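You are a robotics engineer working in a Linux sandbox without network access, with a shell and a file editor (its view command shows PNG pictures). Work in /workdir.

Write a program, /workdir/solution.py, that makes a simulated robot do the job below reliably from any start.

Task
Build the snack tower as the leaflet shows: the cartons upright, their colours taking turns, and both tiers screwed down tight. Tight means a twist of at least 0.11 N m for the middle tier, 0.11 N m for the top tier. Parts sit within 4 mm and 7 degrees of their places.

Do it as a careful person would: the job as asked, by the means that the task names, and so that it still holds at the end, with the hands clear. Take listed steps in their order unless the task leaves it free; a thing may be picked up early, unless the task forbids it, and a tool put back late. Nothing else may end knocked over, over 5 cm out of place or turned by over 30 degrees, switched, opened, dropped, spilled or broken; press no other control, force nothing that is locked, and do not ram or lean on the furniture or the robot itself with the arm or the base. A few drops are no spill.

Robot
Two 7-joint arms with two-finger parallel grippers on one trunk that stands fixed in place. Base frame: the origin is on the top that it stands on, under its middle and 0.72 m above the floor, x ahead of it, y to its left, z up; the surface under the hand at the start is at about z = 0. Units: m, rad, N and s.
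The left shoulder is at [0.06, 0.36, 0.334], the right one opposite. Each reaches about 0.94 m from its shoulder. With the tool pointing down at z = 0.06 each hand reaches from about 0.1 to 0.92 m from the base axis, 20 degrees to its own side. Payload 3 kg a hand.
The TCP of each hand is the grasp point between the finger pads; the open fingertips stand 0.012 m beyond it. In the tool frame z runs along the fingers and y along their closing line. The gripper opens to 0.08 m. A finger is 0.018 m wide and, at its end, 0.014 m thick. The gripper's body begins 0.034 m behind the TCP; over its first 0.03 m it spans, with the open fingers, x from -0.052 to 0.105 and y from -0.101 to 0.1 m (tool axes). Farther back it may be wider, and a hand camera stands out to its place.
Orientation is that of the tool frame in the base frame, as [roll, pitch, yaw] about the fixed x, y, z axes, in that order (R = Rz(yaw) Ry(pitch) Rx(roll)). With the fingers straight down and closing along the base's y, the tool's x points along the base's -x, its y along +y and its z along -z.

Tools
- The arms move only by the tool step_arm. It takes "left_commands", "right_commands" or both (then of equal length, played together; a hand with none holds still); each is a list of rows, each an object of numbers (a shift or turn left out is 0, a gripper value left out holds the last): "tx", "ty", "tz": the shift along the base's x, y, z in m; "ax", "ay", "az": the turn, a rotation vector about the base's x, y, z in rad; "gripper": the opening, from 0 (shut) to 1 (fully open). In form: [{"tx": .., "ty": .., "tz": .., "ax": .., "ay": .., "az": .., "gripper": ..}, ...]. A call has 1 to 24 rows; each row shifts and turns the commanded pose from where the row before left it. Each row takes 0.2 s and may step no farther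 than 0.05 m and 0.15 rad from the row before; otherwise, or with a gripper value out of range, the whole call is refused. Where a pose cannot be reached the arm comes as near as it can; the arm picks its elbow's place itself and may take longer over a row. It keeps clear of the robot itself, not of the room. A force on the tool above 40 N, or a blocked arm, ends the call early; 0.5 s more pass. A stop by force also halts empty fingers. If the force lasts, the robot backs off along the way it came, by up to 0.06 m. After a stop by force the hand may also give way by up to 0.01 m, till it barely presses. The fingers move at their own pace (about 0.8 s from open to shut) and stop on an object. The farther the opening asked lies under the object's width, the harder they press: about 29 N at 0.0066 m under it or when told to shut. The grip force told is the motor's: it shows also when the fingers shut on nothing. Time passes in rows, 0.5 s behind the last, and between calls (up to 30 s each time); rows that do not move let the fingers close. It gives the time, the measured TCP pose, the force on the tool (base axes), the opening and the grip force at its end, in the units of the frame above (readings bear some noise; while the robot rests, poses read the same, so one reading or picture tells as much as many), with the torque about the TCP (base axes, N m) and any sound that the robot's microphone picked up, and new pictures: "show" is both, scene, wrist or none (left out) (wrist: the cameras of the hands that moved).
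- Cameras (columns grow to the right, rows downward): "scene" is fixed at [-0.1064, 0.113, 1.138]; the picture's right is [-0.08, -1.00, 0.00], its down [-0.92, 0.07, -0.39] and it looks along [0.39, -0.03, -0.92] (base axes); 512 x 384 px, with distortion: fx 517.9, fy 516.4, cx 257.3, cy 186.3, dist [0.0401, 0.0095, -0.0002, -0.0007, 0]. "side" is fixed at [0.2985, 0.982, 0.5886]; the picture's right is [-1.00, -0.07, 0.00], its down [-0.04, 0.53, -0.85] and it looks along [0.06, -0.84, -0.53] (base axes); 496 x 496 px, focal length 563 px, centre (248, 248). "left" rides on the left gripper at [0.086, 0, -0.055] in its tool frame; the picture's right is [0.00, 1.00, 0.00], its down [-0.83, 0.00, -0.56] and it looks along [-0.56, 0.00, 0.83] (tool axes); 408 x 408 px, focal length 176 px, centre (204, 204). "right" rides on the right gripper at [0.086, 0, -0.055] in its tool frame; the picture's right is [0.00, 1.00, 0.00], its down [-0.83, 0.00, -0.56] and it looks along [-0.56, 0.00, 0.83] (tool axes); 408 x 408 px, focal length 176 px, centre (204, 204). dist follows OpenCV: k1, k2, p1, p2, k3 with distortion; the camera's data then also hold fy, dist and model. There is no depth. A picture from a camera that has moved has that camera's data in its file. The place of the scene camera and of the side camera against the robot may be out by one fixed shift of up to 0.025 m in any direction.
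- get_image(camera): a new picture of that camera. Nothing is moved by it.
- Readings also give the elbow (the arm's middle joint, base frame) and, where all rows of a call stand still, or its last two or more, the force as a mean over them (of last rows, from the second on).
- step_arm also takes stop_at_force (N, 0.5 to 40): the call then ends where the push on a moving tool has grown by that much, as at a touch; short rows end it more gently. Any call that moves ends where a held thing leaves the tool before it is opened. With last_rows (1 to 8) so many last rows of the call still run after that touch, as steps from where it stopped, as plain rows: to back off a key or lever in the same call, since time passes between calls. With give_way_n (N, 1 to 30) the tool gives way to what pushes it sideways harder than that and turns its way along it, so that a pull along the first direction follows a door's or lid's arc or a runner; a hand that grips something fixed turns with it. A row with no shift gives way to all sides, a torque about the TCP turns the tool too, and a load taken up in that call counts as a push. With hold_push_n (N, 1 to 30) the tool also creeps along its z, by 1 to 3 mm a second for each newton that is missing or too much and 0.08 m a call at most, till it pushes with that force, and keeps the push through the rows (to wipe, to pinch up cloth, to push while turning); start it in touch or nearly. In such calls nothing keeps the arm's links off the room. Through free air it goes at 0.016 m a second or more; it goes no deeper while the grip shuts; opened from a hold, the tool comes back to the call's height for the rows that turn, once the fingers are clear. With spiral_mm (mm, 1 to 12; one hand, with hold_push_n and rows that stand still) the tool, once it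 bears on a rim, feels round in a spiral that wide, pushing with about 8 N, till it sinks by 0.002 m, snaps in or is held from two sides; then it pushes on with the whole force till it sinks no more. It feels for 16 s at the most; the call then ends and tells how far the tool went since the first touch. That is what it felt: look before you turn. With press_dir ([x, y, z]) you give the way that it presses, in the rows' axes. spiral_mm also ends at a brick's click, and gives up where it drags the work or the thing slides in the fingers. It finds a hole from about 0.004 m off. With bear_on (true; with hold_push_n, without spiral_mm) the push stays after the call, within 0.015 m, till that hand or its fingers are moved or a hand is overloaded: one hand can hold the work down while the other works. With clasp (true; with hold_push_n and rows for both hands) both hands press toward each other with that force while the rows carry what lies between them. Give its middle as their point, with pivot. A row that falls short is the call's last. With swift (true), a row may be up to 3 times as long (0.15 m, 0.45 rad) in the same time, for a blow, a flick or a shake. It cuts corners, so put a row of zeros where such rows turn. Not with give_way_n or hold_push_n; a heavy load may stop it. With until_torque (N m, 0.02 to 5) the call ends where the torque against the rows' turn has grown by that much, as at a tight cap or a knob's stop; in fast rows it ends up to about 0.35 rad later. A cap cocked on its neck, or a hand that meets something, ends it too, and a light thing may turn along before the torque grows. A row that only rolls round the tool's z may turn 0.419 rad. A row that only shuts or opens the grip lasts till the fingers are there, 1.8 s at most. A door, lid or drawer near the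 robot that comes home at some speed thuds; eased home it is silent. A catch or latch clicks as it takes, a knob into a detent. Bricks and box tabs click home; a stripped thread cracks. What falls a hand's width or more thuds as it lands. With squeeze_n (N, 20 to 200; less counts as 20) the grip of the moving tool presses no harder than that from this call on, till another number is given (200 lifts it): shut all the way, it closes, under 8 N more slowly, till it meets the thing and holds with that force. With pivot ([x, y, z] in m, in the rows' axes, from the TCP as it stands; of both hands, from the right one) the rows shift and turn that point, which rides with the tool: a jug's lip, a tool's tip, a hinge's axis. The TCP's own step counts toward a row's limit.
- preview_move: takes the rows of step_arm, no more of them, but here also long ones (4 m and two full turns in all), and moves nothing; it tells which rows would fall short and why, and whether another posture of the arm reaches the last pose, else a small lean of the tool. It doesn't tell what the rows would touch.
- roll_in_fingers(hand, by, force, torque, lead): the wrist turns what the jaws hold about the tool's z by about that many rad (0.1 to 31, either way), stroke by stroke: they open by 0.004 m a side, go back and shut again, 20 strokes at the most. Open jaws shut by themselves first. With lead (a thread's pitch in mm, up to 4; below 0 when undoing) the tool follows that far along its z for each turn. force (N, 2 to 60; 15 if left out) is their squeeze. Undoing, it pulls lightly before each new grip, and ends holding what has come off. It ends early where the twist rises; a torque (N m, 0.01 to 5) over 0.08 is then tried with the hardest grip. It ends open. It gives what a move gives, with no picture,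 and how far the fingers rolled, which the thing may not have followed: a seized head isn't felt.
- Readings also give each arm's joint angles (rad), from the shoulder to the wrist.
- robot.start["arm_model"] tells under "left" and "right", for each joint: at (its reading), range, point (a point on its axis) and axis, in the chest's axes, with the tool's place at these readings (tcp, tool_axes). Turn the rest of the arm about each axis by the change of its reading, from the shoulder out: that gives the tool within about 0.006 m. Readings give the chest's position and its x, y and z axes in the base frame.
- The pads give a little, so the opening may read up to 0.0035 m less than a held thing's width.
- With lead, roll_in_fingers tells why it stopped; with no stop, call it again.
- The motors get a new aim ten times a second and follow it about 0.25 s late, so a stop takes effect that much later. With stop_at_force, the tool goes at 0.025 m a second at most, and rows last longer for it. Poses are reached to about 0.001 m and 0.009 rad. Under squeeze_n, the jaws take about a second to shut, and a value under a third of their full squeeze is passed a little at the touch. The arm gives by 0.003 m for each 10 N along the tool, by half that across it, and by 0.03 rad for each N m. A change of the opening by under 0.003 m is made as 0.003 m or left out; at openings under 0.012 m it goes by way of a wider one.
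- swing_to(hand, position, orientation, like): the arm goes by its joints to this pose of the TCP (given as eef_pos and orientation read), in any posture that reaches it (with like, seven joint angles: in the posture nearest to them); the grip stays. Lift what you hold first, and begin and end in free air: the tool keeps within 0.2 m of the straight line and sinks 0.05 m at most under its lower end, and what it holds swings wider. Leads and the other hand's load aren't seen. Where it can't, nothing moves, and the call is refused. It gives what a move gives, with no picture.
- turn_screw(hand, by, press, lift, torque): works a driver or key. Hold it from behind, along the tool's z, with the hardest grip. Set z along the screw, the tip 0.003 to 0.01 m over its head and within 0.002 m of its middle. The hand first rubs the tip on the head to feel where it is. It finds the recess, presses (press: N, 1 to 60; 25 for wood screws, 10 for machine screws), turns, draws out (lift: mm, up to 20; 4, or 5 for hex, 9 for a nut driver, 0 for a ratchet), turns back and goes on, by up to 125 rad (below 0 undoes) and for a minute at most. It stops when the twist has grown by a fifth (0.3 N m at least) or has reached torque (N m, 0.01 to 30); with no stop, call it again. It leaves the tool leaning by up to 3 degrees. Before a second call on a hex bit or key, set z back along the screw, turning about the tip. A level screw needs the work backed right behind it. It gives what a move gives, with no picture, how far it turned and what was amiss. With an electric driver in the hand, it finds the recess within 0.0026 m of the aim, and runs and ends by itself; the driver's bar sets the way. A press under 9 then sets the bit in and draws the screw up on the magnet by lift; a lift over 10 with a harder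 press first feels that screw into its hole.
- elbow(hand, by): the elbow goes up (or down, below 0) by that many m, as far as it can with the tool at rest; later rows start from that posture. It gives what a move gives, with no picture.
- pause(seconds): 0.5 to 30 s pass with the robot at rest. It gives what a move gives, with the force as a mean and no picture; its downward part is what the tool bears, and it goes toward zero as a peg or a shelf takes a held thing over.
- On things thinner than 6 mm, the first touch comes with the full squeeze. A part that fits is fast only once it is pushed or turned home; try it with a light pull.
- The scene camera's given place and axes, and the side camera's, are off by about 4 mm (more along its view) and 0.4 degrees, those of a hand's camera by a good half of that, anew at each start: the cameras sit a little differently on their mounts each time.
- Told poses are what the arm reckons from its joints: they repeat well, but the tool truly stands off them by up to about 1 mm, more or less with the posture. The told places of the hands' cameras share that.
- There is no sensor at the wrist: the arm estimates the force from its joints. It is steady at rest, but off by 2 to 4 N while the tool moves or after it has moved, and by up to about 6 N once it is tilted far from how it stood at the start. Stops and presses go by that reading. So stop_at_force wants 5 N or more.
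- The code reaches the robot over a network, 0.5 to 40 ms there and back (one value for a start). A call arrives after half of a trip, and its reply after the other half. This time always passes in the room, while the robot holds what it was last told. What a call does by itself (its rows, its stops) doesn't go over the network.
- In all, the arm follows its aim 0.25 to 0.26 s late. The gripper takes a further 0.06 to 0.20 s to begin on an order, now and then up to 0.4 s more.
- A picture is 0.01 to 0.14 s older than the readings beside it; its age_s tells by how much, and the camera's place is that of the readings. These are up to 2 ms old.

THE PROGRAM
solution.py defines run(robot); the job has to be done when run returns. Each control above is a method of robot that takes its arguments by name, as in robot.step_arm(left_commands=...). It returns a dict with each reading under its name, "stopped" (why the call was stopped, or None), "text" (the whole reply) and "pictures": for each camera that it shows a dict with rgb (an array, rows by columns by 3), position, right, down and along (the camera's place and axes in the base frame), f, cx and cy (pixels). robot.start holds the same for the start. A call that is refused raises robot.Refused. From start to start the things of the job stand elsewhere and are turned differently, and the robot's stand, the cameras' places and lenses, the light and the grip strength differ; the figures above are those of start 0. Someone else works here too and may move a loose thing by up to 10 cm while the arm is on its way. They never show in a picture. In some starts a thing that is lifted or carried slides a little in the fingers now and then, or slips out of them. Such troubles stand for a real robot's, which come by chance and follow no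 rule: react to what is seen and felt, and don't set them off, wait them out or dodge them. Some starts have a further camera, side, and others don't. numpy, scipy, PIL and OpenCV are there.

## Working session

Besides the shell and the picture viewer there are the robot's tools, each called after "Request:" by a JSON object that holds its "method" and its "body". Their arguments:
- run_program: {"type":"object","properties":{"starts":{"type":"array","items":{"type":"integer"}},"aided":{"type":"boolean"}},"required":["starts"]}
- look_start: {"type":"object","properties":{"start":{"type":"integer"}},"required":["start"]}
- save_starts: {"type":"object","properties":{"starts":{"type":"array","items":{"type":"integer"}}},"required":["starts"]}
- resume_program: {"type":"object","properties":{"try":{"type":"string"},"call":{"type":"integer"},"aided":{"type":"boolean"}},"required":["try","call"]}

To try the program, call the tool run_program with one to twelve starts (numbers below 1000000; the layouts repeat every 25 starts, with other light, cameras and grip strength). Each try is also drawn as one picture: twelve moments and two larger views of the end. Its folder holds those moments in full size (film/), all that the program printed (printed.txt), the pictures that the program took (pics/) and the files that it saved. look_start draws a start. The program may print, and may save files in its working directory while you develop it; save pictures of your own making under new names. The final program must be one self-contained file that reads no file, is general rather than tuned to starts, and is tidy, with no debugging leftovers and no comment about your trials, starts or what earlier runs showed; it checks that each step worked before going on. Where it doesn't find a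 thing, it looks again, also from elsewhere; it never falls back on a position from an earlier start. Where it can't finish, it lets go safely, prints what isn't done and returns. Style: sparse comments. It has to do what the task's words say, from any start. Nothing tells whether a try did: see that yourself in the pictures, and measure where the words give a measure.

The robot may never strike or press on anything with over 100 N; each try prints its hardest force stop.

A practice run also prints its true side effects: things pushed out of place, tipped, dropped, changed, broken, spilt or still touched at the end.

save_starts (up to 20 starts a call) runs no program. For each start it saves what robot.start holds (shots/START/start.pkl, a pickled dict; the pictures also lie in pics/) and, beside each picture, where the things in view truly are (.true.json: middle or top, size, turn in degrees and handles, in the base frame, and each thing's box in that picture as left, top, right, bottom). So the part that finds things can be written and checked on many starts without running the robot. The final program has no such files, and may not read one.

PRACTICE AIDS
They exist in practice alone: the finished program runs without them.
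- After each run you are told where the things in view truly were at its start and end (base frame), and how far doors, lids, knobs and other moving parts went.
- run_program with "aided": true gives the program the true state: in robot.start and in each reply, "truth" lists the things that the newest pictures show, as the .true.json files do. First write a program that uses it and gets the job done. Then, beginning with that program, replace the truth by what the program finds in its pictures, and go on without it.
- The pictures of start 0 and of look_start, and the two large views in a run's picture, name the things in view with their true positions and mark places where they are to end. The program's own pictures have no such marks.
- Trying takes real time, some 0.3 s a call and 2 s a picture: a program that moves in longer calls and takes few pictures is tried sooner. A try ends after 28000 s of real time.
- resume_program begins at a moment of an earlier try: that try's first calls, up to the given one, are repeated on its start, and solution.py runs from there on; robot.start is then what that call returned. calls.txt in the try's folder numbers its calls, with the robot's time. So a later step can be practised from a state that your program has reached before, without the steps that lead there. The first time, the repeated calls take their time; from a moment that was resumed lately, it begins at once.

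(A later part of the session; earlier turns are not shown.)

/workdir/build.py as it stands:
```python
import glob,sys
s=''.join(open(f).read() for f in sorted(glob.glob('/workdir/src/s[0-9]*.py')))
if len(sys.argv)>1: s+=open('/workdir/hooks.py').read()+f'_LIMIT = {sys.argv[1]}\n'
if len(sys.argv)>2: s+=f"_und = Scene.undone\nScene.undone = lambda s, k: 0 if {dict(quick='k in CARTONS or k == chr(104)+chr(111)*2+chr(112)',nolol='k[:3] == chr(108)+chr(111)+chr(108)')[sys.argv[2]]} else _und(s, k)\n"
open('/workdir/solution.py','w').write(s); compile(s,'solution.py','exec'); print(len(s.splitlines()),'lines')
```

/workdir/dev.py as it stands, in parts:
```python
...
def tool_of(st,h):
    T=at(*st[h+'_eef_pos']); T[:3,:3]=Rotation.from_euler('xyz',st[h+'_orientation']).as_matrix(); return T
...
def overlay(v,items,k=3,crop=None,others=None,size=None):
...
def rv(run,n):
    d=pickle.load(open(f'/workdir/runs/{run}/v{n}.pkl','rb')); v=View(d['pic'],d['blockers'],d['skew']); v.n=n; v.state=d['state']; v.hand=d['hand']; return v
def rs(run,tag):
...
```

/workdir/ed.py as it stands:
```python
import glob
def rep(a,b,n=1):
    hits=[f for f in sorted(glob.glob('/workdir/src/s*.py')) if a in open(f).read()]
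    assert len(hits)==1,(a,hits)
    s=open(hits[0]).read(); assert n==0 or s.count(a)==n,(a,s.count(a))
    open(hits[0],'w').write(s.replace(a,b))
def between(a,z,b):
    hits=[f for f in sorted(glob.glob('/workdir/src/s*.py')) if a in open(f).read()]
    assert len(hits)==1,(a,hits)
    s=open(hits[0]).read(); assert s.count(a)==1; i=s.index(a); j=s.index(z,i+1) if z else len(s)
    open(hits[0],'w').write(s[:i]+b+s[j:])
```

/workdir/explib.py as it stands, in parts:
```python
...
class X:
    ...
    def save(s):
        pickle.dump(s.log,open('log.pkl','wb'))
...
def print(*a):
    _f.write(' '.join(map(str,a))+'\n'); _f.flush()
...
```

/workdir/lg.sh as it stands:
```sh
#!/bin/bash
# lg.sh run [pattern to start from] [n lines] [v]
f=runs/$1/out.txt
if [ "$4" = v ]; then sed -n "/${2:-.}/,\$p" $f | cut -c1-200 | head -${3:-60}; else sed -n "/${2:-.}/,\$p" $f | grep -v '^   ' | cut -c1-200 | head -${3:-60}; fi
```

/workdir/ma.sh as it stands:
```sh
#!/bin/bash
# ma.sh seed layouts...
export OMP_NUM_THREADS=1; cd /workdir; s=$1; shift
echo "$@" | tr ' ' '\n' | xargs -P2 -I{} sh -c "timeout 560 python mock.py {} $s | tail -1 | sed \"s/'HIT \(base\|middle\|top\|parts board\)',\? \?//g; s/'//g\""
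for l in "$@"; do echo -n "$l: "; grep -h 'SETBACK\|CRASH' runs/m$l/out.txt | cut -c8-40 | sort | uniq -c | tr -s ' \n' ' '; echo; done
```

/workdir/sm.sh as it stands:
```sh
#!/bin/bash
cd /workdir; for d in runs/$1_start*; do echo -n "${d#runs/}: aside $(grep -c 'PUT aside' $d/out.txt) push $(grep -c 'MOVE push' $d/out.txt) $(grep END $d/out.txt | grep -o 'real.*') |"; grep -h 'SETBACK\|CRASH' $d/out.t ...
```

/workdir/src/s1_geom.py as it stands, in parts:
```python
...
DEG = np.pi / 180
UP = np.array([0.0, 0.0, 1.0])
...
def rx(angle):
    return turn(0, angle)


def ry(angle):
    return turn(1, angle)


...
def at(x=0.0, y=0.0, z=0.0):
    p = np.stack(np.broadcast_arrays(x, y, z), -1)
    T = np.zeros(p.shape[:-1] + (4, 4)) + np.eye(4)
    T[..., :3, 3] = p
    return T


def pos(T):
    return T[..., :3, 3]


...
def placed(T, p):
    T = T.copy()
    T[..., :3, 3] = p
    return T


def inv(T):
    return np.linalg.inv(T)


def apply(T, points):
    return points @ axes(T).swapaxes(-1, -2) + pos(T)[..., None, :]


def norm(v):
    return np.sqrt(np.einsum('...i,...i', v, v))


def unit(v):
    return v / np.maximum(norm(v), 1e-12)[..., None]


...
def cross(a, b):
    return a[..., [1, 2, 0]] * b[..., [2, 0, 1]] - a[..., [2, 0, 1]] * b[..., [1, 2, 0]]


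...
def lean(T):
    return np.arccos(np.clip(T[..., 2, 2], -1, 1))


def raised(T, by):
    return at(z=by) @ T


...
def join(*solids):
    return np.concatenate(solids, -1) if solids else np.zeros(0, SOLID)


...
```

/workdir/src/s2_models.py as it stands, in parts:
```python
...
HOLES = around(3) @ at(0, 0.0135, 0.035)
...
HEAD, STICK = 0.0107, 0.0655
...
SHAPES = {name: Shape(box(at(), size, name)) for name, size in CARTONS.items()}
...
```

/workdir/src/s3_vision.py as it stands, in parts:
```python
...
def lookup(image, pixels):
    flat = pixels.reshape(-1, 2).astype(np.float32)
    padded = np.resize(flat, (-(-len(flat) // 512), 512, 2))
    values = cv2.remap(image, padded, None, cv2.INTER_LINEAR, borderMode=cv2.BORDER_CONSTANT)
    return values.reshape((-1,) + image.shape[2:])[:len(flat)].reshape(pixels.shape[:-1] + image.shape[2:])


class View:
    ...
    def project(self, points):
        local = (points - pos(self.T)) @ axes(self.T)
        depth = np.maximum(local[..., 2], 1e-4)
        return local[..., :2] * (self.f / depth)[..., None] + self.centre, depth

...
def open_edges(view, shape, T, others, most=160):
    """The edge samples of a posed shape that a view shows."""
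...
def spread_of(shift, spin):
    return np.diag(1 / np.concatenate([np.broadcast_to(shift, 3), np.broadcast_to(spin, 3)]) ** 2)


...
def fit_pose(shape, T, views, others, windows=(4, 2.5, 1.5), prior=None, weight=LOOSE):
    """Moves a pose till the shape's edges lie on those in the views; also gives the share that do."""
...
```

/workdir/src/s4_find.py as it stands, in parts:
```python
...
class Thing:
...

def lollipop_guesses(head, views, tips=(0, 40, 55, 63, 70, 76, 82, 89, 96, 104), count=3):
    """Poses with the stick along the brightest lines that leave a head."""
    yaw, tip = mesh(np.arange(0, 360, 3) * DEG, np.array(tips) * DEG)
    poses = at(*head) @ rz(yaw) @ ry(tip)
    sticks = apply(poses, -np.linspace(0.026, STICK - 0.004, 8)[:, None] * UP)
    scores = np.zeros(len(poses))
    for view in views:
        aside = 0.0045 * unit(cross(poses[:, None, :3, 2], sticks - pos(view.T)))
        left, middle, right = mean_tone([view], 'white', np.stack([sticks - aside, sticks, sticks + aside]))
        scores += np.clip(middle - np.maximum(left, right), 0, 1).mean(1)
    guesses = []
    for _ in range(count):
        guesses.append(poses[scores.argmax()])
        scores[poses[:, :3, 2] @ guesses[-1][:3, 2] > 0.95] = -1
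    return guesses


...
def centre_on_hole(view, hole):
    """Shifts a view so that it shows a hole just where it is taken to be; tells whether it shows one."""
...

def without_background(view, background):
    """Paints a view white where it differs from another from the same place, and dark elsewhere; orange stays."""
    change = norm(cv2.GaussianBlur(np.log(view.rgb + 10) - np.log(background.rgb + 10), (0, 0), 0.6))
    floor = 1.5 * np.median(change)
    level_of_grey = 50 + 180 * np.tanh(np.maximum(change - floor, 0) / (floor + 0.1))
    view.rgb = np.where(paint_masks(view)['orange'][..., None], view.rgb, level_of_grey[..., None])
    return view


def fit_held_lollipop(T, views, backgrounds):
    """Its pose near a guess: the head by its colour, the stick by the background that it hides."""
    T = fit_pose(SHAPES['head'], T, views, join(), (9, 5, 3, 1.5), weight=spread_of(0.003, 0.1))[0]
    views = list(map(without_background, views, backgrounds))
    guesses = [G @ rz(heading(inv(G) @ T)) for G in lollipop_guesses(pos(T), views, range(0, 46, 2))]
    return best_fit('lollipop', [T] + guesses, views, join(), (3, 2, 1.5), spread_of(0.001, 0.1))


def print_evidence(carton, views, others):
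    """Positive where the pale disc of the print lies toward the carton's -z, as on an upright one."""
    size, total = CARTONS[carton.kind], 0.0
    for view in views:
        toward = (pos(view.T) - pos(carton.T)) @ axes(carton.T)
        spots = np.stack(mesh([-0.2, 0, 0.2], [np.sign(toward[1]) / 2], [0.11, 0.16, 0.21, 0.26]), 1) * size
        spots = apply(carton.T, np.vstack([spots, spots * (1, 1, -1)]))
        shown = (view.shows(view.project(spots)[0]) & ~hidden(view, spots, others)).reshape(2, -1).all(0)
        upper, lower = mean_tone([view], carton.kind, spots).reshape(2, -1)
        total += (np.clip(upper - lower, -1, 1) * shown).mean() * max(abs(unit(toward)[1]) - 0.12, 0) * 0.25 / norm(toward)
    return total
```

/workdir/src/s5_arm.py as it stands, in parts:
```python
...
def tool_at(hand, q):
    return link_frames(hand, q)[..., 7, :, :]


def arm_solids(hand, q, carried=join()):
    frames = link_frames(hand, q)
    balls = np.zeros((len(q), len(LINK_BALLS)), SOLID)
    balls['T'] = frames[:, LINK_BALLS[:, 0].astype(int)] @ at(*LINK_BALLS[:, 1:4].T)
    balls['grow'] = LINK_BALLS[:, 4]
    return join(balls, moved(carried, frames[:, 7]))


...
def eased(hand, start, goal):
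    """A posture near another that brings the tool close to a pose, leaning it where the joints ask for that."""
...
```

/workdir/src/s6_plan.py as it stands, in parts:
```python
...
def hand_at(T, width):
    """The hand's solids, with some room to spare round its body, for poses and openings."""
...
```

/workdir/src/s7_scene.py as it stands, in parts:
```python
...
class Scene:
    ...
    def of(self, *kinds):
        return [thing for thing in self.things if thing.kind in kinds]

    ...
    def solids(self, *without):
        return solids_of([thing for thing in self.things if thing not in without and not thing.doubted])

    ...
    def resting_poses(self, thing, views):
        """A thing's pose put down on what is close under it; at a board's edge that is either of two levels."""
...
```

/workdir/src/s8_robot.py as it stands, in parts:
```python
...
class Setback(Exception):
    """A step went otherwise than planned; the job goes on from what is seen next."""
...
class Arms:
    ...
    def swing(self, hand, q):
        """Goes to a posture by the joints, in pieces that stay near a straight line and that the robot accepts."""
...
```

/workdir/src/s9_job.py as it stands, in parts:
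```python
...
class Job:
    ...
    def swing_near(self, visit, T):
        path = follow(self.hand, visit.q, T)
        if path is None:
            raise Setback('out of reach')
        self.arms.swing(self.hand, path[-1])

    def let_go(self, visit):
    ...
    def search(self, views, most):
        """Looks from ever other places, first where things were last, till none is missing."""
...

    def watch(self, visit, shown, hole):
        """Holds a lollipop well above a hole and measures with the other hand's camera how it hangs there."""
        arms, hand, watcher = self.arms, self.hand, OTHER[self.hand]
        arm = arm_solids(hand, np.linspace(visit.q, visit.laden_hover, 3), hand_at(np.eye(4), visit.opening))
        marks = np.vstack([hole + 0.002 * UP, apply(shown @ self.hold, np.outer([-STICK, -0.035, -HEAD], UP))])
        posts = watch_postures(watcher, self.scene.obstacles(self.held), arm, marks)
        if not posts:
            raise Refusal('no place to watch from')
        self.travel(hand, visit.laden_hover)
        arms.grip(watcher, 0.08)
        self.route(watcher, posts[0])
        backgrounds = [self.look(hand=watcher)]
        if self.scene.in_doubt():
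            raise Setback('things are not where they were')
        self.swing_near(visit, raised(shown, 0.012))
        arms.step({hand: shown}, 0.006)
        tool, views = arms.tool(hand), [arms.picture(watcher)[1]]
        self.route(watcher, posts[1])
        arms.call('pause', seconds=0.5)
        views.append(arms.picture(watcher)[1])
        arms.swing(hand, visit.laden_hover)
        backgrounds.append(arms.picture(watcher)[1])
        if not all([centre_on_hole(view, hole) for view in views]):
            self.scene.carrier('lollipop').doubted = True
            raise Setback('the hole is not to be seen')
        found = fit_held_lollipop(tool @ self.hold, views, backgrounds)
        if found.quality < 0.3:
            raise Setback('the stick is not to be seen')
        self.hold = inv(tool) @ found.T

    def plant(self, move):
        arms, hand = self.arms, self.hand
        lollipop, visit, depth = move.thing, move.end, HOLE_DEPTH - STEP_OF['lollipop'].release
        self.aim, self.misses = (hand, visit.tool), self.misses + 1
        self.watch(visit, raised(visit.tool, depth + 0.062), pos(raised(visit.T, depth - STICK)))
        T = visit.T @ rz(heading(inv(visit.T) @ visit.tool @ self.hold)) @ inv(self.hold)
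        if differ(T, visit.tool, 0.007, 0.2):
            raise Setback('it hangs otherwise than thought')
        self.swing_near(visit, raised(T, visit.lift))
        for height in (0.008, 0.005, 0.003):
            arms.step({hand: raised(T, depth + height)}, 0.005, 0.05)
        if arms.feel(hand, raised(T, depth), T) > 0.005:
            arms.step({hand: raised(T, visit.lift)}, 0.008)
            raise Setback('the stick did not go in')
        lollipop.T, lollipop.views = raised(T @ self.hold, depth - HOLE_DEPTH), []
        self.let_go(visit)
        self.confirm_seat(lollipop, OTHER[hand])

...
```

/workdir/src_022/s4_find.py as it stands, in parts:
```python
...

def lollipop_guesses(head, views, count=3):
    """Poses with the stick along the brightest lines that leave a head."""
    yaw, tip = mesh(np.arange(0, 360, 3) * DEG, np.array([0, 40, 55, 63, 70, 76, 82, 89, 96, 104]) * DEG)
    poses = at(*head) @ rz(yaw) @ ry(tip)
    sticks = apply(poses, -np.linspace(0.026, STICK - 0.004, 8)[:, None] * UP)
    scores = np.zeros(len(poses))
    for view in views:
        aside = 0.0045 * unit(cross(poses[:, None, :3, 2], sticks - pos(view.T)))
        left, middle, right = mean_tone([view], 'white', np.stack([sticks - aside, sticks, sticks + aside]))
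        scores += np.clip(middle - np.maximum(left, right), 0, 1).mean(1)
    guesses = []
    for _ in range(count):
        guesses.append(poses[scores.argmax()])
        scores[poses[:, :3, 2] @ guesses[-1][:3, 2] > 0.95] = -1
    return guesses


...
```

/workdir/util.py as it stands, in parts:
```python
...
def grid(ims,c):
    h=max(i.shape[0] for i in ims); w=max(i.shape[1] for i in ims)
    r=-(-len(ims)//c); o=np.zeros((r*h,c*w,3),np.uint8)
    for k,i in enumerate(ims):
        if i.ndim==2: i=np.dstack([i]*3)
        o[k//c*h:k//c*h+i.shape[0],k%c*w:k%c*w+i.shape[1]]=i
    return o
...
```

```bash
cd /workdir && export OMP_NUM_THREADS=1 && python - <<'E'
from ed import *
between("def without_background(","def print_evidence",'''def fit_held_lollipop(T, views, backgrounds):
    """Its pose near a guess: the head by its colour, the stick by the background that it hides."""
    def evidence(poses, view, background):
        change = cv2.GaussianBlur(np.sqrt(view.rgb + 30) - np.sqrt(background.rgb + 30), (0, 0), 0.6)
        noise = np.median(norm(change[3:] - change[:-3])) + 0.01
        line = apply(poses, np.outer(np.linspace(-0.028, 0.002 - STICK, 24), UP))
        side = unit(cross(poses[:, :3, 2], pos(poses - view.T)))[:, None]
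        ridge = sum(share * lookup(change, view.project(line + aside * side)[0])
                    for aside, share in ((-0.0032, -1), (-0.001, 1), (0.001, 1), (0.0032, -1)))
        return np.log1p(norm(ridge.reshape(-1, 4, 6, 3).mean(2)) / noise).mean(1)

    T = best = placed(T, pos(fit_pose(SHAPES['head'], T, views, join(), (9, 5, 3, 1.5), weight=spread_of(0.003, 0.1))[0]))
    for steps in (np.arange(-40, 41), np.arange(-1, 1.1, 0.2)):
        poses = (best @ rx(steps * DEG)[:, None] @ ry(steps * DEG)).reshape(-1, 4, 4)
        shown = np.array([evidence(poses, *pair) for pair in zip(views, backgrounds)])
        k = (shown.sum(0) - 0.2 * np.log1p((lean(inv(T) @ poses) / (2 * DEG)) ** 2)).argmax()
        best = poses[k]
    return Thing('lollipop', best, np.tanh(shown[:, k].mean() / 3))


''')
rep("def lollipop_guesses(head, views, tips=(0, 40, 55, 63, 70, 76, 82, 89, 96, 104), count=3):","def lollipop_guesses(head, views, count=3):")
rep("np.array(tips) * DEG)","np.array([0, 40, 55, 63, 70, 76, 82, 89, 96, 104]) * DEG)")
E
cat > lol.py <<'E'
from dev import *
import re
def sticks(run): return [eval(re.search(r'stick (\[.*?\])',l).group(1)) for l in open(f'runs/{run}/out.txt') if '  stick [' in l]
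def refit(run,ns):
    sc=rs(run,ns[0]); V=[rv(run,n) for n in ns]; T=tool_of(V[0].state,sc.d['hand'])@sc.d['hold']
    top=sc.of('top')[0]; H=pos(top.T@HOLES); hole=H[norm((H-pos(T))[:,:2]).argmin()]
    ok=[centre_on_hole(v,hole) for v in V[:2]]
    F=fit_held_lollipop(T,V[:2],V[2:]); return T,F,V,hole,ok
def lolims(run,ns,size=250):
    T0,F,V,hole,ok=refit(run,ns); T=F.T; ims=[]
    for v,bg in zip(V[:2],V[2:]):
        P=v.project(np.array([pos(T)+.012*UP,hole-.005*UP]))[0]; c=P.mean(0); r=np.abs(P[0]-P[1]).max()/2+14
        for k in range(2):
            im=overlay(v,[(SHAPES['lollipop'],T)]*k,3); M=np.array([[1,0,-(c[0]-r)*3],[0,1,-(c[1]-r)*3]])*size/(6*r)
            cv2.circle(im,tuple(((v.project(hole)[0]+.5)*3).astype(int)),2,(255,0,0),-1)
            ims.append(cv2.warpAffine(cv2.GaussianBlur(im,(0,0),.6),M,(size,size)))
            if not k: v.rgb=128+4*(v.rgb-bg.rgb)
    return ims
def table(run):
    for ns in sticks(run):
        T,F,V,h,ok=refit(run,ns); tr=[g for g in V[0].state.get('truth') or [] if 'lolli' in g['name'] and g['centre'][2]>.27]
        print(run,ns[0],ok,'q %.2f'%F.quality,'nominal tilt %.1f fit %.1f'%(lean(T)/DEG,lean(F.T)/DEG),[(g.get('tilt'),((pos(F.T@at(z=-.0275))-g['centre'])*1000).round(1)) for g in tr])
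if __name__=='__main__':
    ims=[]
    for a in sys.argv[1:]:
        if ':' not in a: table(a); continue
        run,ks=a.split(':'); S=sticks(run)
        for k in ks.split(','): ims+=lolims(run,S[int(k)],300)
    if ims: save('a',grid(ims,4))
E
python lol.py m1 m2; grep -n -B6 -m1 'out of reach' runs/m1/out.txt | cut -c1-170
```

```text
m1 127 [np.True_, np.True_] q 0.61 nominal tilt 0.0 fit 1.0 [(0, array([-0.5, -0.5,  0.6]))]
m1 136 [np.True_, np.True_] q 0.73 nominal tilt 0.0 fit 2.3 [(2, array([ 0.4, -0.3,  0.1]))]
m1 155 [np.True_, np.True_] q 0.67 nominal tilt 0.0 fit 1.6 [(0, array([ 0.6, -0.1,  0.7]))]
m1 166 [np.True_, np.True_] q 0.59 nominal tilt 0.0 fit 2.0 [(1, array([1.3, 0.7, 0.9]))]
m1 170 [np.True_, np.True_] q 0.72 nominal tilt 0.0 fit 20.5 [(19, array([0.3, 0.5, 1.6]))]
m1 181 [np.True_, np.True_] q 0.78 nominal tilt 0.0 fit 0.4 [(0, array([ 0.5, -0.7,  1. ]))]
m2 134 [np.True_, np.True_] q 0.72 nominal tilt 0.0 fit 0.6 [(1, array([-0.6, -0.3,  0.4]))]
m2 147 [np.True_, np.True_] q 0.66 nominal tilt 0.0 fit 0.6 [(1, array([ 0.5, -0.8,  0.5]))]
m2 183 [np.True_, np.True_] q 0.69 nominal tilt 0.0 fit 0.8 [(0, array([-0.7, -0.5,  0.7]))]
586- PUT seat lollipop[ 0.345 -0.51   0.134] lean 85 -> [ 0.327 -0.107  0.266] lean 0 right cost 1.6 w21 tilt 45 [0.0s]
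587-   510 364 swin r dq 0.00 e(0.0 0.0 0.0) q[ 0.3 -0.4 -0.2  2.7  1.5  0.3 -1. ] z335.6 w19.7 
588-   511 365 swin r dq 0.00 e(0.0 0.0 0.0) q[ 1.3 -0.8 -0.3  2.7  2.4 -0.4 -2.5] z397.0 w19.7 
589-   512 366 swin l dq 0.00 e(0.0 0.0 0.0) q[ 0.2 -0.4  0.   2.4  0.   1.2 -1.8] z383.9 w80.0 
590-   513 367 swin l dq 0.00 e(0.0 -0.0 0.0) q[ 0.4  0.5  0.2  1.6  0.8  2.  -3.2] z324.2 w80.0 
591-  look v148 0.1s hold q0.94 (-0.0 -0.0 0.0|-0.0 0.0 -0.0) err(-0.2 -0.2 -0.1) tilt 8.9/9;
592:SETBACK out of reach
```

```bash
cd /workdir && export OMP_NUM_THREADS=1 && python - <<'E'
from ed import *
rep("""        if path is None:
            raise Setback('out of reach')
        self.arms.swing(self.hand, path[-1])
""","""        self.arms.swing(self.hand, eased(self.hand, visit.q, T) if path is None else path[-1])
""")
rep("""    def watch(self, visit, shown, hole):""","""    def watch(self, visit, hole):""")
rep("""        arm = arm_solids(hand, np.linspace(visit.q, visit.laden_hover, 3), hand_at(np.eye(4), visit.opening))
""","""        high = eased(hand, visit.q, raised(visit.tool, hole[2] + STICK + 0.074 - visit.T[2, 3]))
        shown = raised(tool_at(hand, high), -0.012)
        arm = arm_solids(hand, np.array([visit.q, high, visit.laden_hover]), hand_at(np.eye(4), visit.opening))
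""")
rep("""        self.swing_near(visit, raised(shown, 0.012))
""","""        arms.swing(hand, high)
""")
rep("self.watch(visit, raised(visit.tool, depth + 0.062), pos(","self.watch(visit, pos(")
rep("if found.quality < 0.3:","if found.quality < 0.38:")
E
./ma.sh 0 1 5; python build.py 2400 quick
```

```text
5 0 left: [] turned [19, 19] calls 398 setbacks 1 aside 2 push 0 [LIMIT, ] 49s
1 0 left: [] turned [19, 19] calls 384 setbacks 3 aside 1 push 0 [HIT lollipop] 56s
1:  3 things are not where they were 
5:  1 the grasp missed 
2379 lines
```

Request:
{"method": "run_program", "body": {"starts": [28,36,37,41,49,32], "aided": true}}

```text
start 28: the program ran to its end; ended at 451 s after 233 calls; force stops 0; side effects: none; picture: runs/027_start28/film.png
truly, at the start (base frame, m): gold tower base middle [0.393, 0.059, 0.062], turned -171.0 degrees; red biscuit carton middle [0.467, 0.496, 0.052], turned -34.0 degrees; teal biscuit carton middle [0.421, 0.233, 0.052], turned 175.0 degrees; red biscuit carton middle [0.271, 0.278, 0.052], turned 119.0 degrees; teal biscuit carton middle [0.226, 0.503, 0.011], turned -137.0 degrees; red biscuit carton middle [0.329, 0.468, 0.052], turned -120.0 degrees; teal biscuit carton middle [0.384, 0.394, 0.052], turned -7.0 degrees; pink sweet carton middle [0.305, 0.339, 0.036], turned 118.0 degrees; yellow sweet carton middle [0.339, 0.296, 0.036], turned 83.0 degrees; pink sweet carton middle [0.253, 0.188, 0.009], turned 3.0 degrees; yellow sweet carton middle [0.382, 0.312, 0.036], turned 75.0 degrees; purple ribbon hoop middle [0.501, -0.373, 0.018], turned 53.0 degrees; orange lollipop middle [0.327, -0.281, 0.015], turned -3.0 degrees; orange lollipop middle [0.263, -0.276, 0.013], turned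 133.0 degrees; middle tier middle [0.267, -0.154, 0.047], turned 174.0 degrees; top tier middle [0.49, -0.144, 0.026], turned -88.0 degrees
truly, at the end (base frame, m): gold tower base middle [0.393, 0.058, 0.062], turned -174.0 degrees; red biscuit carton middle [0.467, 0.496, 0.052], turned -34.0 degrees; teal biscuit carton middle [0.421, 0.233, 0.052], turned 175.0 degrees; red biscuit carton middle [0.271, 0.278, 0.052], turned 119.0 degrees; teal biscuit carton middle [0.226, 0.503, 0.011], turned -137.0 degrees; red biscuit carton middle [0.329, 0.468, 0.052], turned -120.0 degrees; teal biscuit carton middle [0.384, 0.394, 0.052], turned -7.0 degrees; pink sweet carton middle [0.305, 0.339, 0.036], turned 118.0 degrees; yellow sweet carton middle [0.339, 0.296, 0.036], turned 83.0 degrees; pink sweet carton middle [0.253, 0.188, 0.009], turned 3.0 degrees; yellow sweet carton middle [0.382, 0.312, 0.036], turned 75.0 degrees; purple ribbon hoop middle [0.501, -0.373, 0.018], turned 53.0 degrees; orange lollipop middle [0.327, -0.281, 0.015], turned -3.0 degrees; orange lollipop middle [0.268, -0.357, 0.015], turned 8.0 degrees; orange lollipop middle [0.263, -0.276, 0.013], turned 133.0 degrees; middle tier middle [0.393, 0.058, 0.151], turned -94.0 degrees
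Not done: 1 x top tier (screwed tight), 3 x lollipop

start 36: the program ran to its end; ended at 406 s after 274 calls; force stops 0; side effects: none; picture: runs/027_start36/film.png
truly, at the start (base frame, m): gold tower base middle [0.342, -0.006, 0.062], turned -94.0 degrees; red biscuit carton middle [0.433, 0.13, 0.011], turned -37.0 degrees; teal biscuit carton middle [0.353, 0.442, 0.052], turned 110.0 degrees; red biscuit carton middle [0.47, 0.42, 0.052], turned -130.0 degrees; teal biscuit carton middle [0.187, 0.266, 0.011], turned -56.0 degrees; red biscuit carton middle [0.464, 0.353, 0.052], turned 94.0 degrees; teal biscuit carton middle [0.363, 0.242, 0.052], turned -95.0 degrees; pink sweet carton middle [0.213, 0.239, 0.024], turned 74.0 degrees; yellow sweet carton middle [0.303, 0.311, 0.036], turned 19.0 degrees; pink sweet carton middle [0.366, 0.342, 0.036], turned 156.0 degrees; yellow sweet carton middle [0.284, 0.446, 0.036], turned 96.0 degrees; purple ribbon hoop middle [0.475, -0.447, 0.017], turned -38.0 degrees; orange lollipop middle [0.313, -0.453, 0.015], turned 115.0 degrees; orange lollipop middle [0.29, -0.373, 0.015], turned 9.0 degrees; orange lollipop middle [0.225, -0.347, 0.012], turned 19.0 degrees; middle tier middle [0.278, -0.225, 0.047], turned 1.0 degrees
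truly, at the end (base frame, m): gold tower base middle [0.341, -0.006, 0.062], turned -96.0 degrees; red biscuit carton middle [0.433, 0.13, 0.011], turned -37.0 degrees; teal biscuit carton middle [0.353, 0.442, 0.052], turned 110.0 degrees; red biscuit carton middle [0.47, 0.42, 0.052], turned -130.0 degrees; teal biscuit carton middle [0.187, 0.266, 0.011], turned -56.0 degrees; red biscuit carton middle [0.464, 0.353, 0.052], turned 94.0 degrees; teal biscuit carton middle [0.363, 0.242, 0.052], turned -95.0 degrees; pink sweet carton middle [0.213, 0.239, 0.024], turned 74.0 degrees; yellow sweet carton middle [0.303, 0.311, 0.036], turned 19.0 degrees; pink sweet carton middle [0.366, 0.342, 0.036], turned 156.0 degrees; yellow sweet carton middle [0.284, 0.446, 0.036], turned 96.0 degrees; purple ribbon hoop middle [0.475, -0.447, 0.017], turned -38.0 degrees; orange lollipop middle [0.336, 0.007, 0.232], turned -130.0 degrees; orange lollipop middle [0.333, -0.014, 0.232], turned 145.0 degrees; orange lollipop middle [0.356, -0.01, 0.232], turned -164.0 degrees; middle tier middle [0.341, -0.006, 0.151], turned -49.0 degrees
The snack tower is built.

start 37: the program ran to its end; ended at 396 s after 239 calls; force stops 0; side effects: none; picture: runs/027_start37/film.png
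truly, at the start (base frame, m): gold tower base middle [0.344, 0.114, 0.062], turned -87.0 degrees; red biscuit carton middle [0.247, 0.449, 0.052], turned 164.0 degrees; teal biscuit carton middle [0.345, 0.541, 0.052], turned 101.0 degrees; red biscuit carton middle [0.427, 0.316, 0.052], turned -87.0 degrees; teal biscuit carton middle [0.37, 0.43, 0.052], turned -118.0 degrees; red biscuit carton middle [0.339, 0.335, 0.052], turned -120.0 degrees; teal biscuit carton middle [0.445, 0.477, 0.052], turned 143.0 degrees; pink sweet carton middle [0.28, 0.593, 0.019], turned 22.0 degrees; yellow sweet carton middle [0.247, 0.379, 0.036], turned 59.0 degrees; pink sweet carton middle [0.238, 0.311, 0.036], turned -124.0 degrees; yellow sweet carton middle [0.261, 0.218, 0.009], turned 169.0 degrees; purple ribbon hoop middle [0.526, -0.263, 0.019], turned 177.0 degrees; orange lollipop middle [0.25, -0.374, 0.007], turned -82.0 degrees; orange lollipop middle [0.184, -0.295, 0.007], turned -48.0 degrees; orange lollipop middle [0.296, -0.277, 0.015], turned 179.0 degrees; middle tier middle [0.237, -0.107, 0.047], turned -65.0 degrees
truly, at the end (base frame, m): gold tower base middle [0.344, 0.115, 0.062], turned -88.0 degrees; red biscuit carton middle [0.247, 0.449, 0.052], turned 164.0 degrees; teal biscuit carton middle [0.345, 0.541, 0.052], turned 101.0 degrees; red biscuit carton middle [0.427, 0.316, 0.052], turned -87.0 degrees; teal biscuit carton middle [0.37, 0.43, 0.052], turned -118.0 degrees; red biscuit carton middle [0.339, 0.335, 0.052], turned -120.0 degrees; teal biscuit carton middle [0.445, 0.477, 0.052], turned 143.0 degrees; pink sweet carton middle [0.28, 0.593, 0.019], turned 22.0 degrees; yellow sweet carton middle [0.247, 0.379, 0.036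], turned 59.0 degrees; pink sweet carton middle [0.238, 0.311, 0.036], turned -124.0 degrees; yellow sweet carton middle [0.261, 0.218, 0.009], turned 169.0 degrees; purple ribbon hoop middle [0.526, -0.263, 0.019], turned 177.0 degrees; orange lollipop middle [0.25, -0.374, 0.007], turned -82.0 degrees; orange lollipop middle [0.184, -0.295, 0.007], turned -48.0 degrees; orange lollipop middle [0.296, -0.277, 0.015], turned 179.0 degrees; middle tier middle [0.344, 0.115, 0.151], turned 105.0 degrees
Not done: 1 x top tier (screwed tight), 3 x lollipop

start 41: the program ran to its end; ended at 1029 s after 651 calls; force stops 0; side effects: none; picture: runs/027_start41/film.png
truly, at the start (base frame, m): gold tower base middle [0.317, 0.024, 0.062], turned -89.0 degrees; red biscuit carton middle [0.33, 0.355, 0.052], turned 161.0 degrees; teal biscuit carton middle [0.374, 0.23, 0.052], turned -48.0 degrees; red biscuit carton middle [0.464, 0.177, 0.052], turned 32.0 degrees; teal biscuit carton middle [0.389, 0.327, 0.052], turned 110.0 degrees; red biscuit carton middle [0.449, 0.236, 0.052], turned -148.0 degrees; teal biscuit carton middle [0.192, 0.212, 0.011], turned -126.0 degrees; pink sweet carton middle [0.319, 0.448, 0.036], turned -143.0 degrees; yellow sweet carton middle [0.209, 0.279, 0.009], turned 118.0 degrees; pink sweet carton middle [0.262, 0.422, 0.036], turned -135.0 degrees; yellow sweet carton middle [0.512, 0.344, 0.009], turned -117.0 degrees; purple ribbon hoop middle [0.435, -0.466, 0.019], turned -55.0 degrees; orange lollipop middle [0.219, -0.352, 0.012], turned 154.0 degrees; orange lollipop middle [0.242, -0.49, 0.007], turned 113.0 degrees; orange lollipop middle [0.227, -0.395, 0.012], turned 9.0 degrees; middle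 tier middle [0.27, -0.185, 0.047], turned 98.0 degrees
truly, at the end (base frame, m): gold tower base middle [0.315, 0.021, 0.062], turned -91.0 degrees; red biscuit carton middle [0.33, 0.355, 0.052], turned 161.0 degrees; teal biscuit carton middle [0.374, 0.23, 0.052], turned -48.0 degrees; red biscuit carton middle [0.464, 0.177, 0.052], turned 32.0 degrees; teal biscuit carton middle [0.389, 0.327, 0.052], turned 110.0 degrees; red biscuit carton middle [0.449, 0.236, 0.052], turned -148.0 degrees; teal biscuit carton middle [0.192, 0.212, 0.011], turned -126.0 degrees; pink sweet carton middle [0.319, 0.448, 0.036], turned -143.0 degrees; yellow sweet carton middle [0.209, 0.279, 0.009], turned 118.0 degrees; pink sweet carton middle [0.262, 0.422, 0.036], turned -135.0 degrees; yellow sweet carton middle [0.512, 0.344, 0.009], turned -117.0 degrees; purple ribbon hoop middle [0.435, -0.466, 0.019], turned -55.0 degrees; orange lollipop middle [0.306, 0.008, 0.232], turned -78.0 degrees; orange lollipop middle [0.308, 0.034, 0.232], turned -166.0 degrees; orange lollipop middle [0.327, 0.021, 0.232], turned -34.0 degrees; middle tier middle [0.315, 0.021, 0.151], turned 15.0 degrees
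The snack tower is built.

start 49: the program ran to its end; ended at 540 s after 352 calls; force stops 0; side effects: none; picture: runs/027_start49/film.png
truly, at the start (base frame, m): gold tower base middle [0.354, 0.027, 0.062], turned 11.0 degrees; red biscuit carton middle [0.461, 0.446, 0.052], turned 111.0 degrees; teal biscuit carton middle [0.39, 0.418, 0.052], turned -178.0 degrees; red biscuit carton middle [0.435, 0.239, 0.052], turned -90.0 degrees; teal biscuit carton middle [0.348, 0.339, 0.052], turned 84.0 degrees; red biscuit carton middle [0.426, 0.367, 0.052], turned -148.0 degrees; teal biscuit carton middle [0.193, 0.165, 0.011], turned 123.0 degrees; pink sweet carton middle [0.207, 0.347, 0.009], turned -63.0 degrees; yellow sweet carton middle [0.375, 0.263, 0.036], turned 1.0 degrees; pink sweet carton middle [0.286, 0.421, 0.036], turned -42.0 degrees; yellow sweet carton middle [0.299, 0.178, 0.036], turned -144.0 degrees; purple ribbon hoop middle [0.46, -0.454, 0.017], turned -72.0 degrees; orange lollipop middle [0.24, -0.347, 0.015], turned -178.0 degrees; orange lollipop middle [0.297, -0.369, 0.015], turned 13.0 degrees; orange lollipop middle [0.222, -0.404, 0.01], turned -15.0 degrees; middle tier middle [0.251, -0.189, 0.047], turned -175.0 degrees
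truly, at the end (base frame, m): gold tower base middle [0.353, 0.027, 0.062], turned 8.0 degrees; red biscuit carton middle [0.461, 0.446, 0.052], turned 111.0 degrees; teal biscuit carton middle [0.39, 0.418, 0.052], turned -178.0 degrees; red biscuit carton middle [0.435, 0.239, 0.052], turned -90.0 degrees; teal biscuit carton middle [0.348, 0.339, 0.052], turned 84.0 degrees; red biscuit carton middle [0.426, 0.367, 0.052], turned -148.0 degrees; teal biscuit carton middle [0.193, 0.165, 0.011], turned 123.0 degrees; pink sweet carton middle [0.207, 0.347, 0.009], turned -63.0 degrees; yellow sweet carton middle [0.375, 0.263, 0.036], turned 1.0 degrees; pink sweet carton middle [0.286, 0.421, 0.036], turned -42.0 degrees; yellow sweet carton middle [0.299, 0.178, 0.036], turned -144.0 degrees; purple ribbon hoop middle [0.46, -0.454, 0.017], turned -72.0 degrees; orange lollipop middle [0.342, 0.037, 0.232], turned -156.0 degrees; orange lollipop middle [0.364, 0.031, 0.232], turned 130.0 degrees; orange lollipop middle [0.348, 0.015, 0.232], turned -135.0 degrees; middle tier middle [0.353, 0.027, 0.151], turned -6.0 degrees
The snack tower is built.

start 32: the program ran to its end; ended at 732 s after 461 calls; force stops 0; side effects: none; picture: runs/027_start32/film.png
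truly, at the start (base frame, m): gold tower base middle [0.296, -0.083, 0.062], turned 72.0 degrees; red biscuit carton middle [0.414, 0.234, 0.052], turned -85.0 degrees; teal biscuit carton middle [0.286, 0.422, 0.024], turned -92.0 degrees; red biscuit carton middle [0.372, 0.299, 0.052], turned -9.0 degrees; teal biscuit carton middle [0.413, 0.149, 0.052], turned 79.0 degrees; red biscuit carton middle [0.504, 0.194, 0.034], turned -90.0 degrees; teal biscuit carton middle [0.17, 0.202, 0.02], turned -66.0 degrees; pink sweet carton middle [0.31, 0.262, 0.036], turned -145.0 degrees; yellow sweet carton middle [0.449, 0.3, 0.036], turned 147.0 degrees; pink sweet carton middle [0.206, 0.262, 0.009], turned -70.0 degrees; yellow sweet carton middle [0.317, 0.093, 0.036], turned 86.0 degrees; purple ribbon hoop middle [0.481, -0.547, 0.019], turned 83.0 degrees; orange lollipop middle [0.159, -0.518, 0.007], turned 30.0 degrees; orange lollipop middle [0.234, -0.454, 0.007], turned 16.0 degrees; orange lollipop middle [0.325, -0.529, 0.046], turned -78.0 degrees; middle tier middle [0.34, -0.32, 0.047], turned -87.0 degrees
truly, at the end (base frame, m): gold tower base middle [0.294, -0.082, 0.062], turned 55.0 degrees; red biscuit carton middle [0.421, -0.313, 0.052], turned -180.0 degrees; teal biscuit carton middle [0.286, 0.422, 0.024], turned -92.0 degrees; red biscuit carton middle [0.372, 0.299, 0.052], turned -9.0 degrees; teal biscuit carton middle [0.413, 0.149, 0.052], turned 79.0 degrees; red biscuit carton middle [0.54, 0.289, 0.044], turned -180.0 degrees; teal biscuit carton middle [0.17, 0.202, 0.02], turned -66.0 degrees; pink sweet carton middle [0.31, 0.262, 0.036], turned -145.0 degrees; yellow sweet carton middle [0.449, 0.3, 0.036], turned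 147.0 degrees; pink sweet carton middle [0.206, 0.262, 0.009], turned -70.0 degrees; yellow sweet carton middle [0.317, 0.093, 0.036], turned 86.0 degrees; purple ribbon hoop middle [0.481, -0.547, 0.019], turned 83.0 degrees; orange lollipop middle [0.285, -0.087, 0.232], turned -134.0 degrees; orange lollipop middle [0.308, -0.089, 0.232], turned 15.0 degrees; orange lollipop middle [0.295, -0.067, 0.232], turned 173.0 degrees; middle tier middle [0.294, -0.082, 0.151], turned 131.0 degrees
The snack tower is built.
```

```bash
cd /workdir && ./sm.sh 027
```

```text
027_start28: aside 0 push 0 real 607 cpu 35 | 1 things are not where they were 
027_start32: aside 4 push 0 real 1168 cpu 64 | 1 it did not go in 2 it hangs otherwise than thought 2 the stick did not go in 9 things are not where they were 
027_start36: aside 1 push 0 real 642 cpu 25 | 1 the stick did not go in 
027_start37: aside 0 push 0 real 527 cpu 32 | 1 things are not where they were 
027_start41: aside 3 push 0 real 1607 cpu 74 | 1 no free way 2 stopped (left hand): the held th 9 the stick did not go in 3 things are not where they were 
027_start49: aside 3 push 0 real 761 cpu 27 | 2 things are not where they were 
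```

```bash
cd /workdir && export OMP_NUM_THREADS=1 && ./lg.sh 027_start28 'MOVE seat top' 14; ./lg.sh 027_start37 'MOVE seat top' 8; python lol.py 027_start32 027_start36 027_start41 027_start49 | sed 's/np.True_/T/g; s/np.False_/F/g; s/array//g; s/027_start//'
```

```text
MOVE seat top[ 0.49  -0.146  0.007] lean 0 -> [0.393 0.058 0.182] lean 0 right cost 0.0 w40 tilt 0/0 [0.0s] real 199
  look v20 0.1s top q0.85 d(-0.3 0.2 0.2|0.0 0.0 0.5) ;
  look v21 0.1s top q0.85 d(0.0 0.0 0.0|0.0 0.0 0.0) ; DOUBT top[ 0.49 -0.15  0.01]
SETBACK things are not where they were
  look v22 0.1s DOUBT top[ 0.49 -0.15  0.01]
  look v23 0.1s DOUBT top[ 0.49 -0.15  0.01]
  look v24 0.1s DOUBT top[ 0.49 -0.15  0.01]
 FOUND [0.1s] missing {'top': 1}
  look v25 0.1s DOUBT top[ 0.49 -0.15  0.01]
 FOUND [0.2s] missing {'top': 1}
  look v26 0.1s DOUBT top[ 0.49 -0.15  0.01]
 FOUND [0.2s] missing {'top': 1}
  look v27 0.1s DOUBT top[ 0.49 -0.15  0.01]
 FOUND [0.2s] missing {'top': 1}
MOVE seat top[ 0.426 -0.087  0.009] lean 0 -> [0.345 0.114 0.182] lean 0 right cost 0.0 w40 tilt 0/0 [0.0s] real 174
  look v20 0.1s top q0.81 d(0.1 -0.1 -0.8|0.0 0.0 -0.4) ;
  look v21 0.1s top q0.81 d(0.0 0.0 0.0|0.0 0.0 0.0) ; DOUBT top[ 0.43 -0.09  0.01]
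SETBACK things are not where they were
  look v22 0.1s DOUBT top[ 0.43 -0.09  0.01]
  look v23 0.1s DOUBT top[ 0.43 -0.09  0.01]
  look v24 0.1s DOUBT top[ 0.43 -0.09  0.01]
 FOUND [0.1s] missing {'top': 1}
32 37 [T, T] q 0.83 nominal tilt 0.9 fit 40.0 [(44, ([-0.4,  1.2, -1.7]))]
32 41 [T, T] q 0.85 nominal tilt 0.7 fit 2.5 [(5, ([ 0.8, -2.2, -0.8]))]
32 45 [T, T] q 0.87 nominal tilt 0.7 fit 7.6 [(6, ([-0.5, -0.2, -0.4]))]
32 53 [T, T] q 0.85 nominal tilt 0.6 fit 3.9 [(2, ([-3.1, -1.1,  0.1]))]
32 57 [T, T] q 0.89 nominal tilt 0.6 fit 14.0 [(6, ([3.3, 4. , 1.1]))]
32 61 [T, T] q 0.85 nominal tilt 1.5 fit 10.1 [(10, ([-0.5, -0.4, -0.7]))]
32 126 [T, T] q 0.74 nominal tilt 0.6 fit 1.1 [(1, ([-1.2,  1.3, -0.8]))]
36 31 [T, T] q 0.78 nominal tilt 1.5 fit 1.8 [(3, ([ 1.2, -3. , -2.4]))]
36 35 [T, T] q 0.83 nominal tilt 0.2 fit 3.5 [(3, ([ 1. , -0.2, -1.4]))]
36 50 [T, T] q 0.69 nominal tilt 0.9 fit 1.5 [(2, ([ 1.4, -0.1, -1.5]))]
36 63 [T, T] q 0.67 nominal tilt 1.3 fit 5.9 [(6, ([2. , 0.7, 0.4]))]
41 71 [T, T] q 0.84 nominal tilt 0.8 fit 8.0 [(6, ([-0. , -0. , -0.5]))]
41 75 [T, T] q 0.78 nominal tilt 0.1 fit 2.0 [(2, ([-1.7, -0.8, -0.4]))]
41 95 [T, T] q 0.69 nominal tilt 1.5 fit 2.0 [(1, ([ 0.4, -0.9, -2.1]))]
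41 115 [T, T] q 0.77 nominal tilt 0.5 fit 2.9 [(7, ([ 1.3, -3.5, -1. ]))]
41 119 [T, T] q 0.73 nominal tilt 0.5 fit 0.9 [(4, ([ 2.9,  2.4, -1.2]))]
41 123 [T, T] q 0.74 nominal tilt 0.8 fit 15.4 [(5, ([ 1.8, -2.9, -4.5]))]
41 127 [T, T] q 0.78 nominal tilt 0.2 fit 5.5 [(2, ([ 0.9, -1.1, -1.8]))]
41 131 [T, T] q 0.74 nominal tilt 0.7 fit 7.5 [(1, ([-1. , -0.6, -1.1]))]
41 135 [T, T] q 0.83 nominal tilt 0.4 fit 4.6 [(7, ([ 0.6, -1.8,  0.5]))]
41 139 [T, T] q 0.81 nominal tilt 0.3 fit 3.1 [(4, ([ 0.2, -0.2, -0.7]))]
41 150 [T, T] q 0.83 nominal tilt 0.4 fit 2.0 [(1, ([-0.5, -1.5, -1.9]))]
41 154 [T, T] q 0.85 nominal tilt 0.4 fit 3.1 [(2, ([-0. , -1.5, -0.7]))]
49 38 [T, T] q 0.81 nominal tilt 0.7 fit 1.3 [(1, ([ 0.7, -1.2, -1.1]))]
49 52 [T, T] q 0.83 nominal tilt 1.3 fit 2.4 [(2, ([ 1.4, -0.9, -0.4]))]
49 87 [T, T] q 0.74 nominal tilt 1.3 fit 1.5 [(2, ([ 0.1, -2. , -0.3]))]
```

```bash
cd /workdir && export OMP_NUM_THREADS=1 && python - <<'E'
from dev import *
ims=[]
for run in ('027_start28','027_start37'):
    for n in (20,21,22,23):
        v=rv(run,n); sc=rs(run,n); t=sc.of('top')[0]
        ims.append(overlay(v,[(t.shape,t.T)],2,others=sc.solids(t),size=350))
        print(n,len(open_edges(v,t.shape,t.T,sc.solids(t),9999)['p']),len(t.shape.edges),fit_pose(t.shape,t.T,[v],sc.solids(t),(4,2),weight=spread_of(.001,.03))[1], [pos(T) for T in sc.resting_poses(t,[v])])
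save('a',grid(ims,4))
E
```

```text
20 248 396 0.8810535798069844 [array([ 0.4901, -0.1453,  0.0045])]
21 207 396 0.04178789245174485 [array([ 0.4901, -0.1453,  0.0045])]
22 268 396 0.0288921696966593 [array([ 0.4901, -0.1453,  0.0045])]
23 268 396 0.06287862867945411 [array([ 0.4901, -0.1453,  0.0045])]
20 251 396 0.8888331296588844 [array([ 0.4265, -0.0872,  0.0045])]
21 206 396 0.040756362650991626 [array([ 0.4265, -0.0872,  0.0045])]
22 188 396 0.04155441442099538 [array([ 0.4265, -0.0872,  0.0045])]
23 240 396 0.06494114042721907 [array([ 0.4265, -0.0872,  0.0045])]
```

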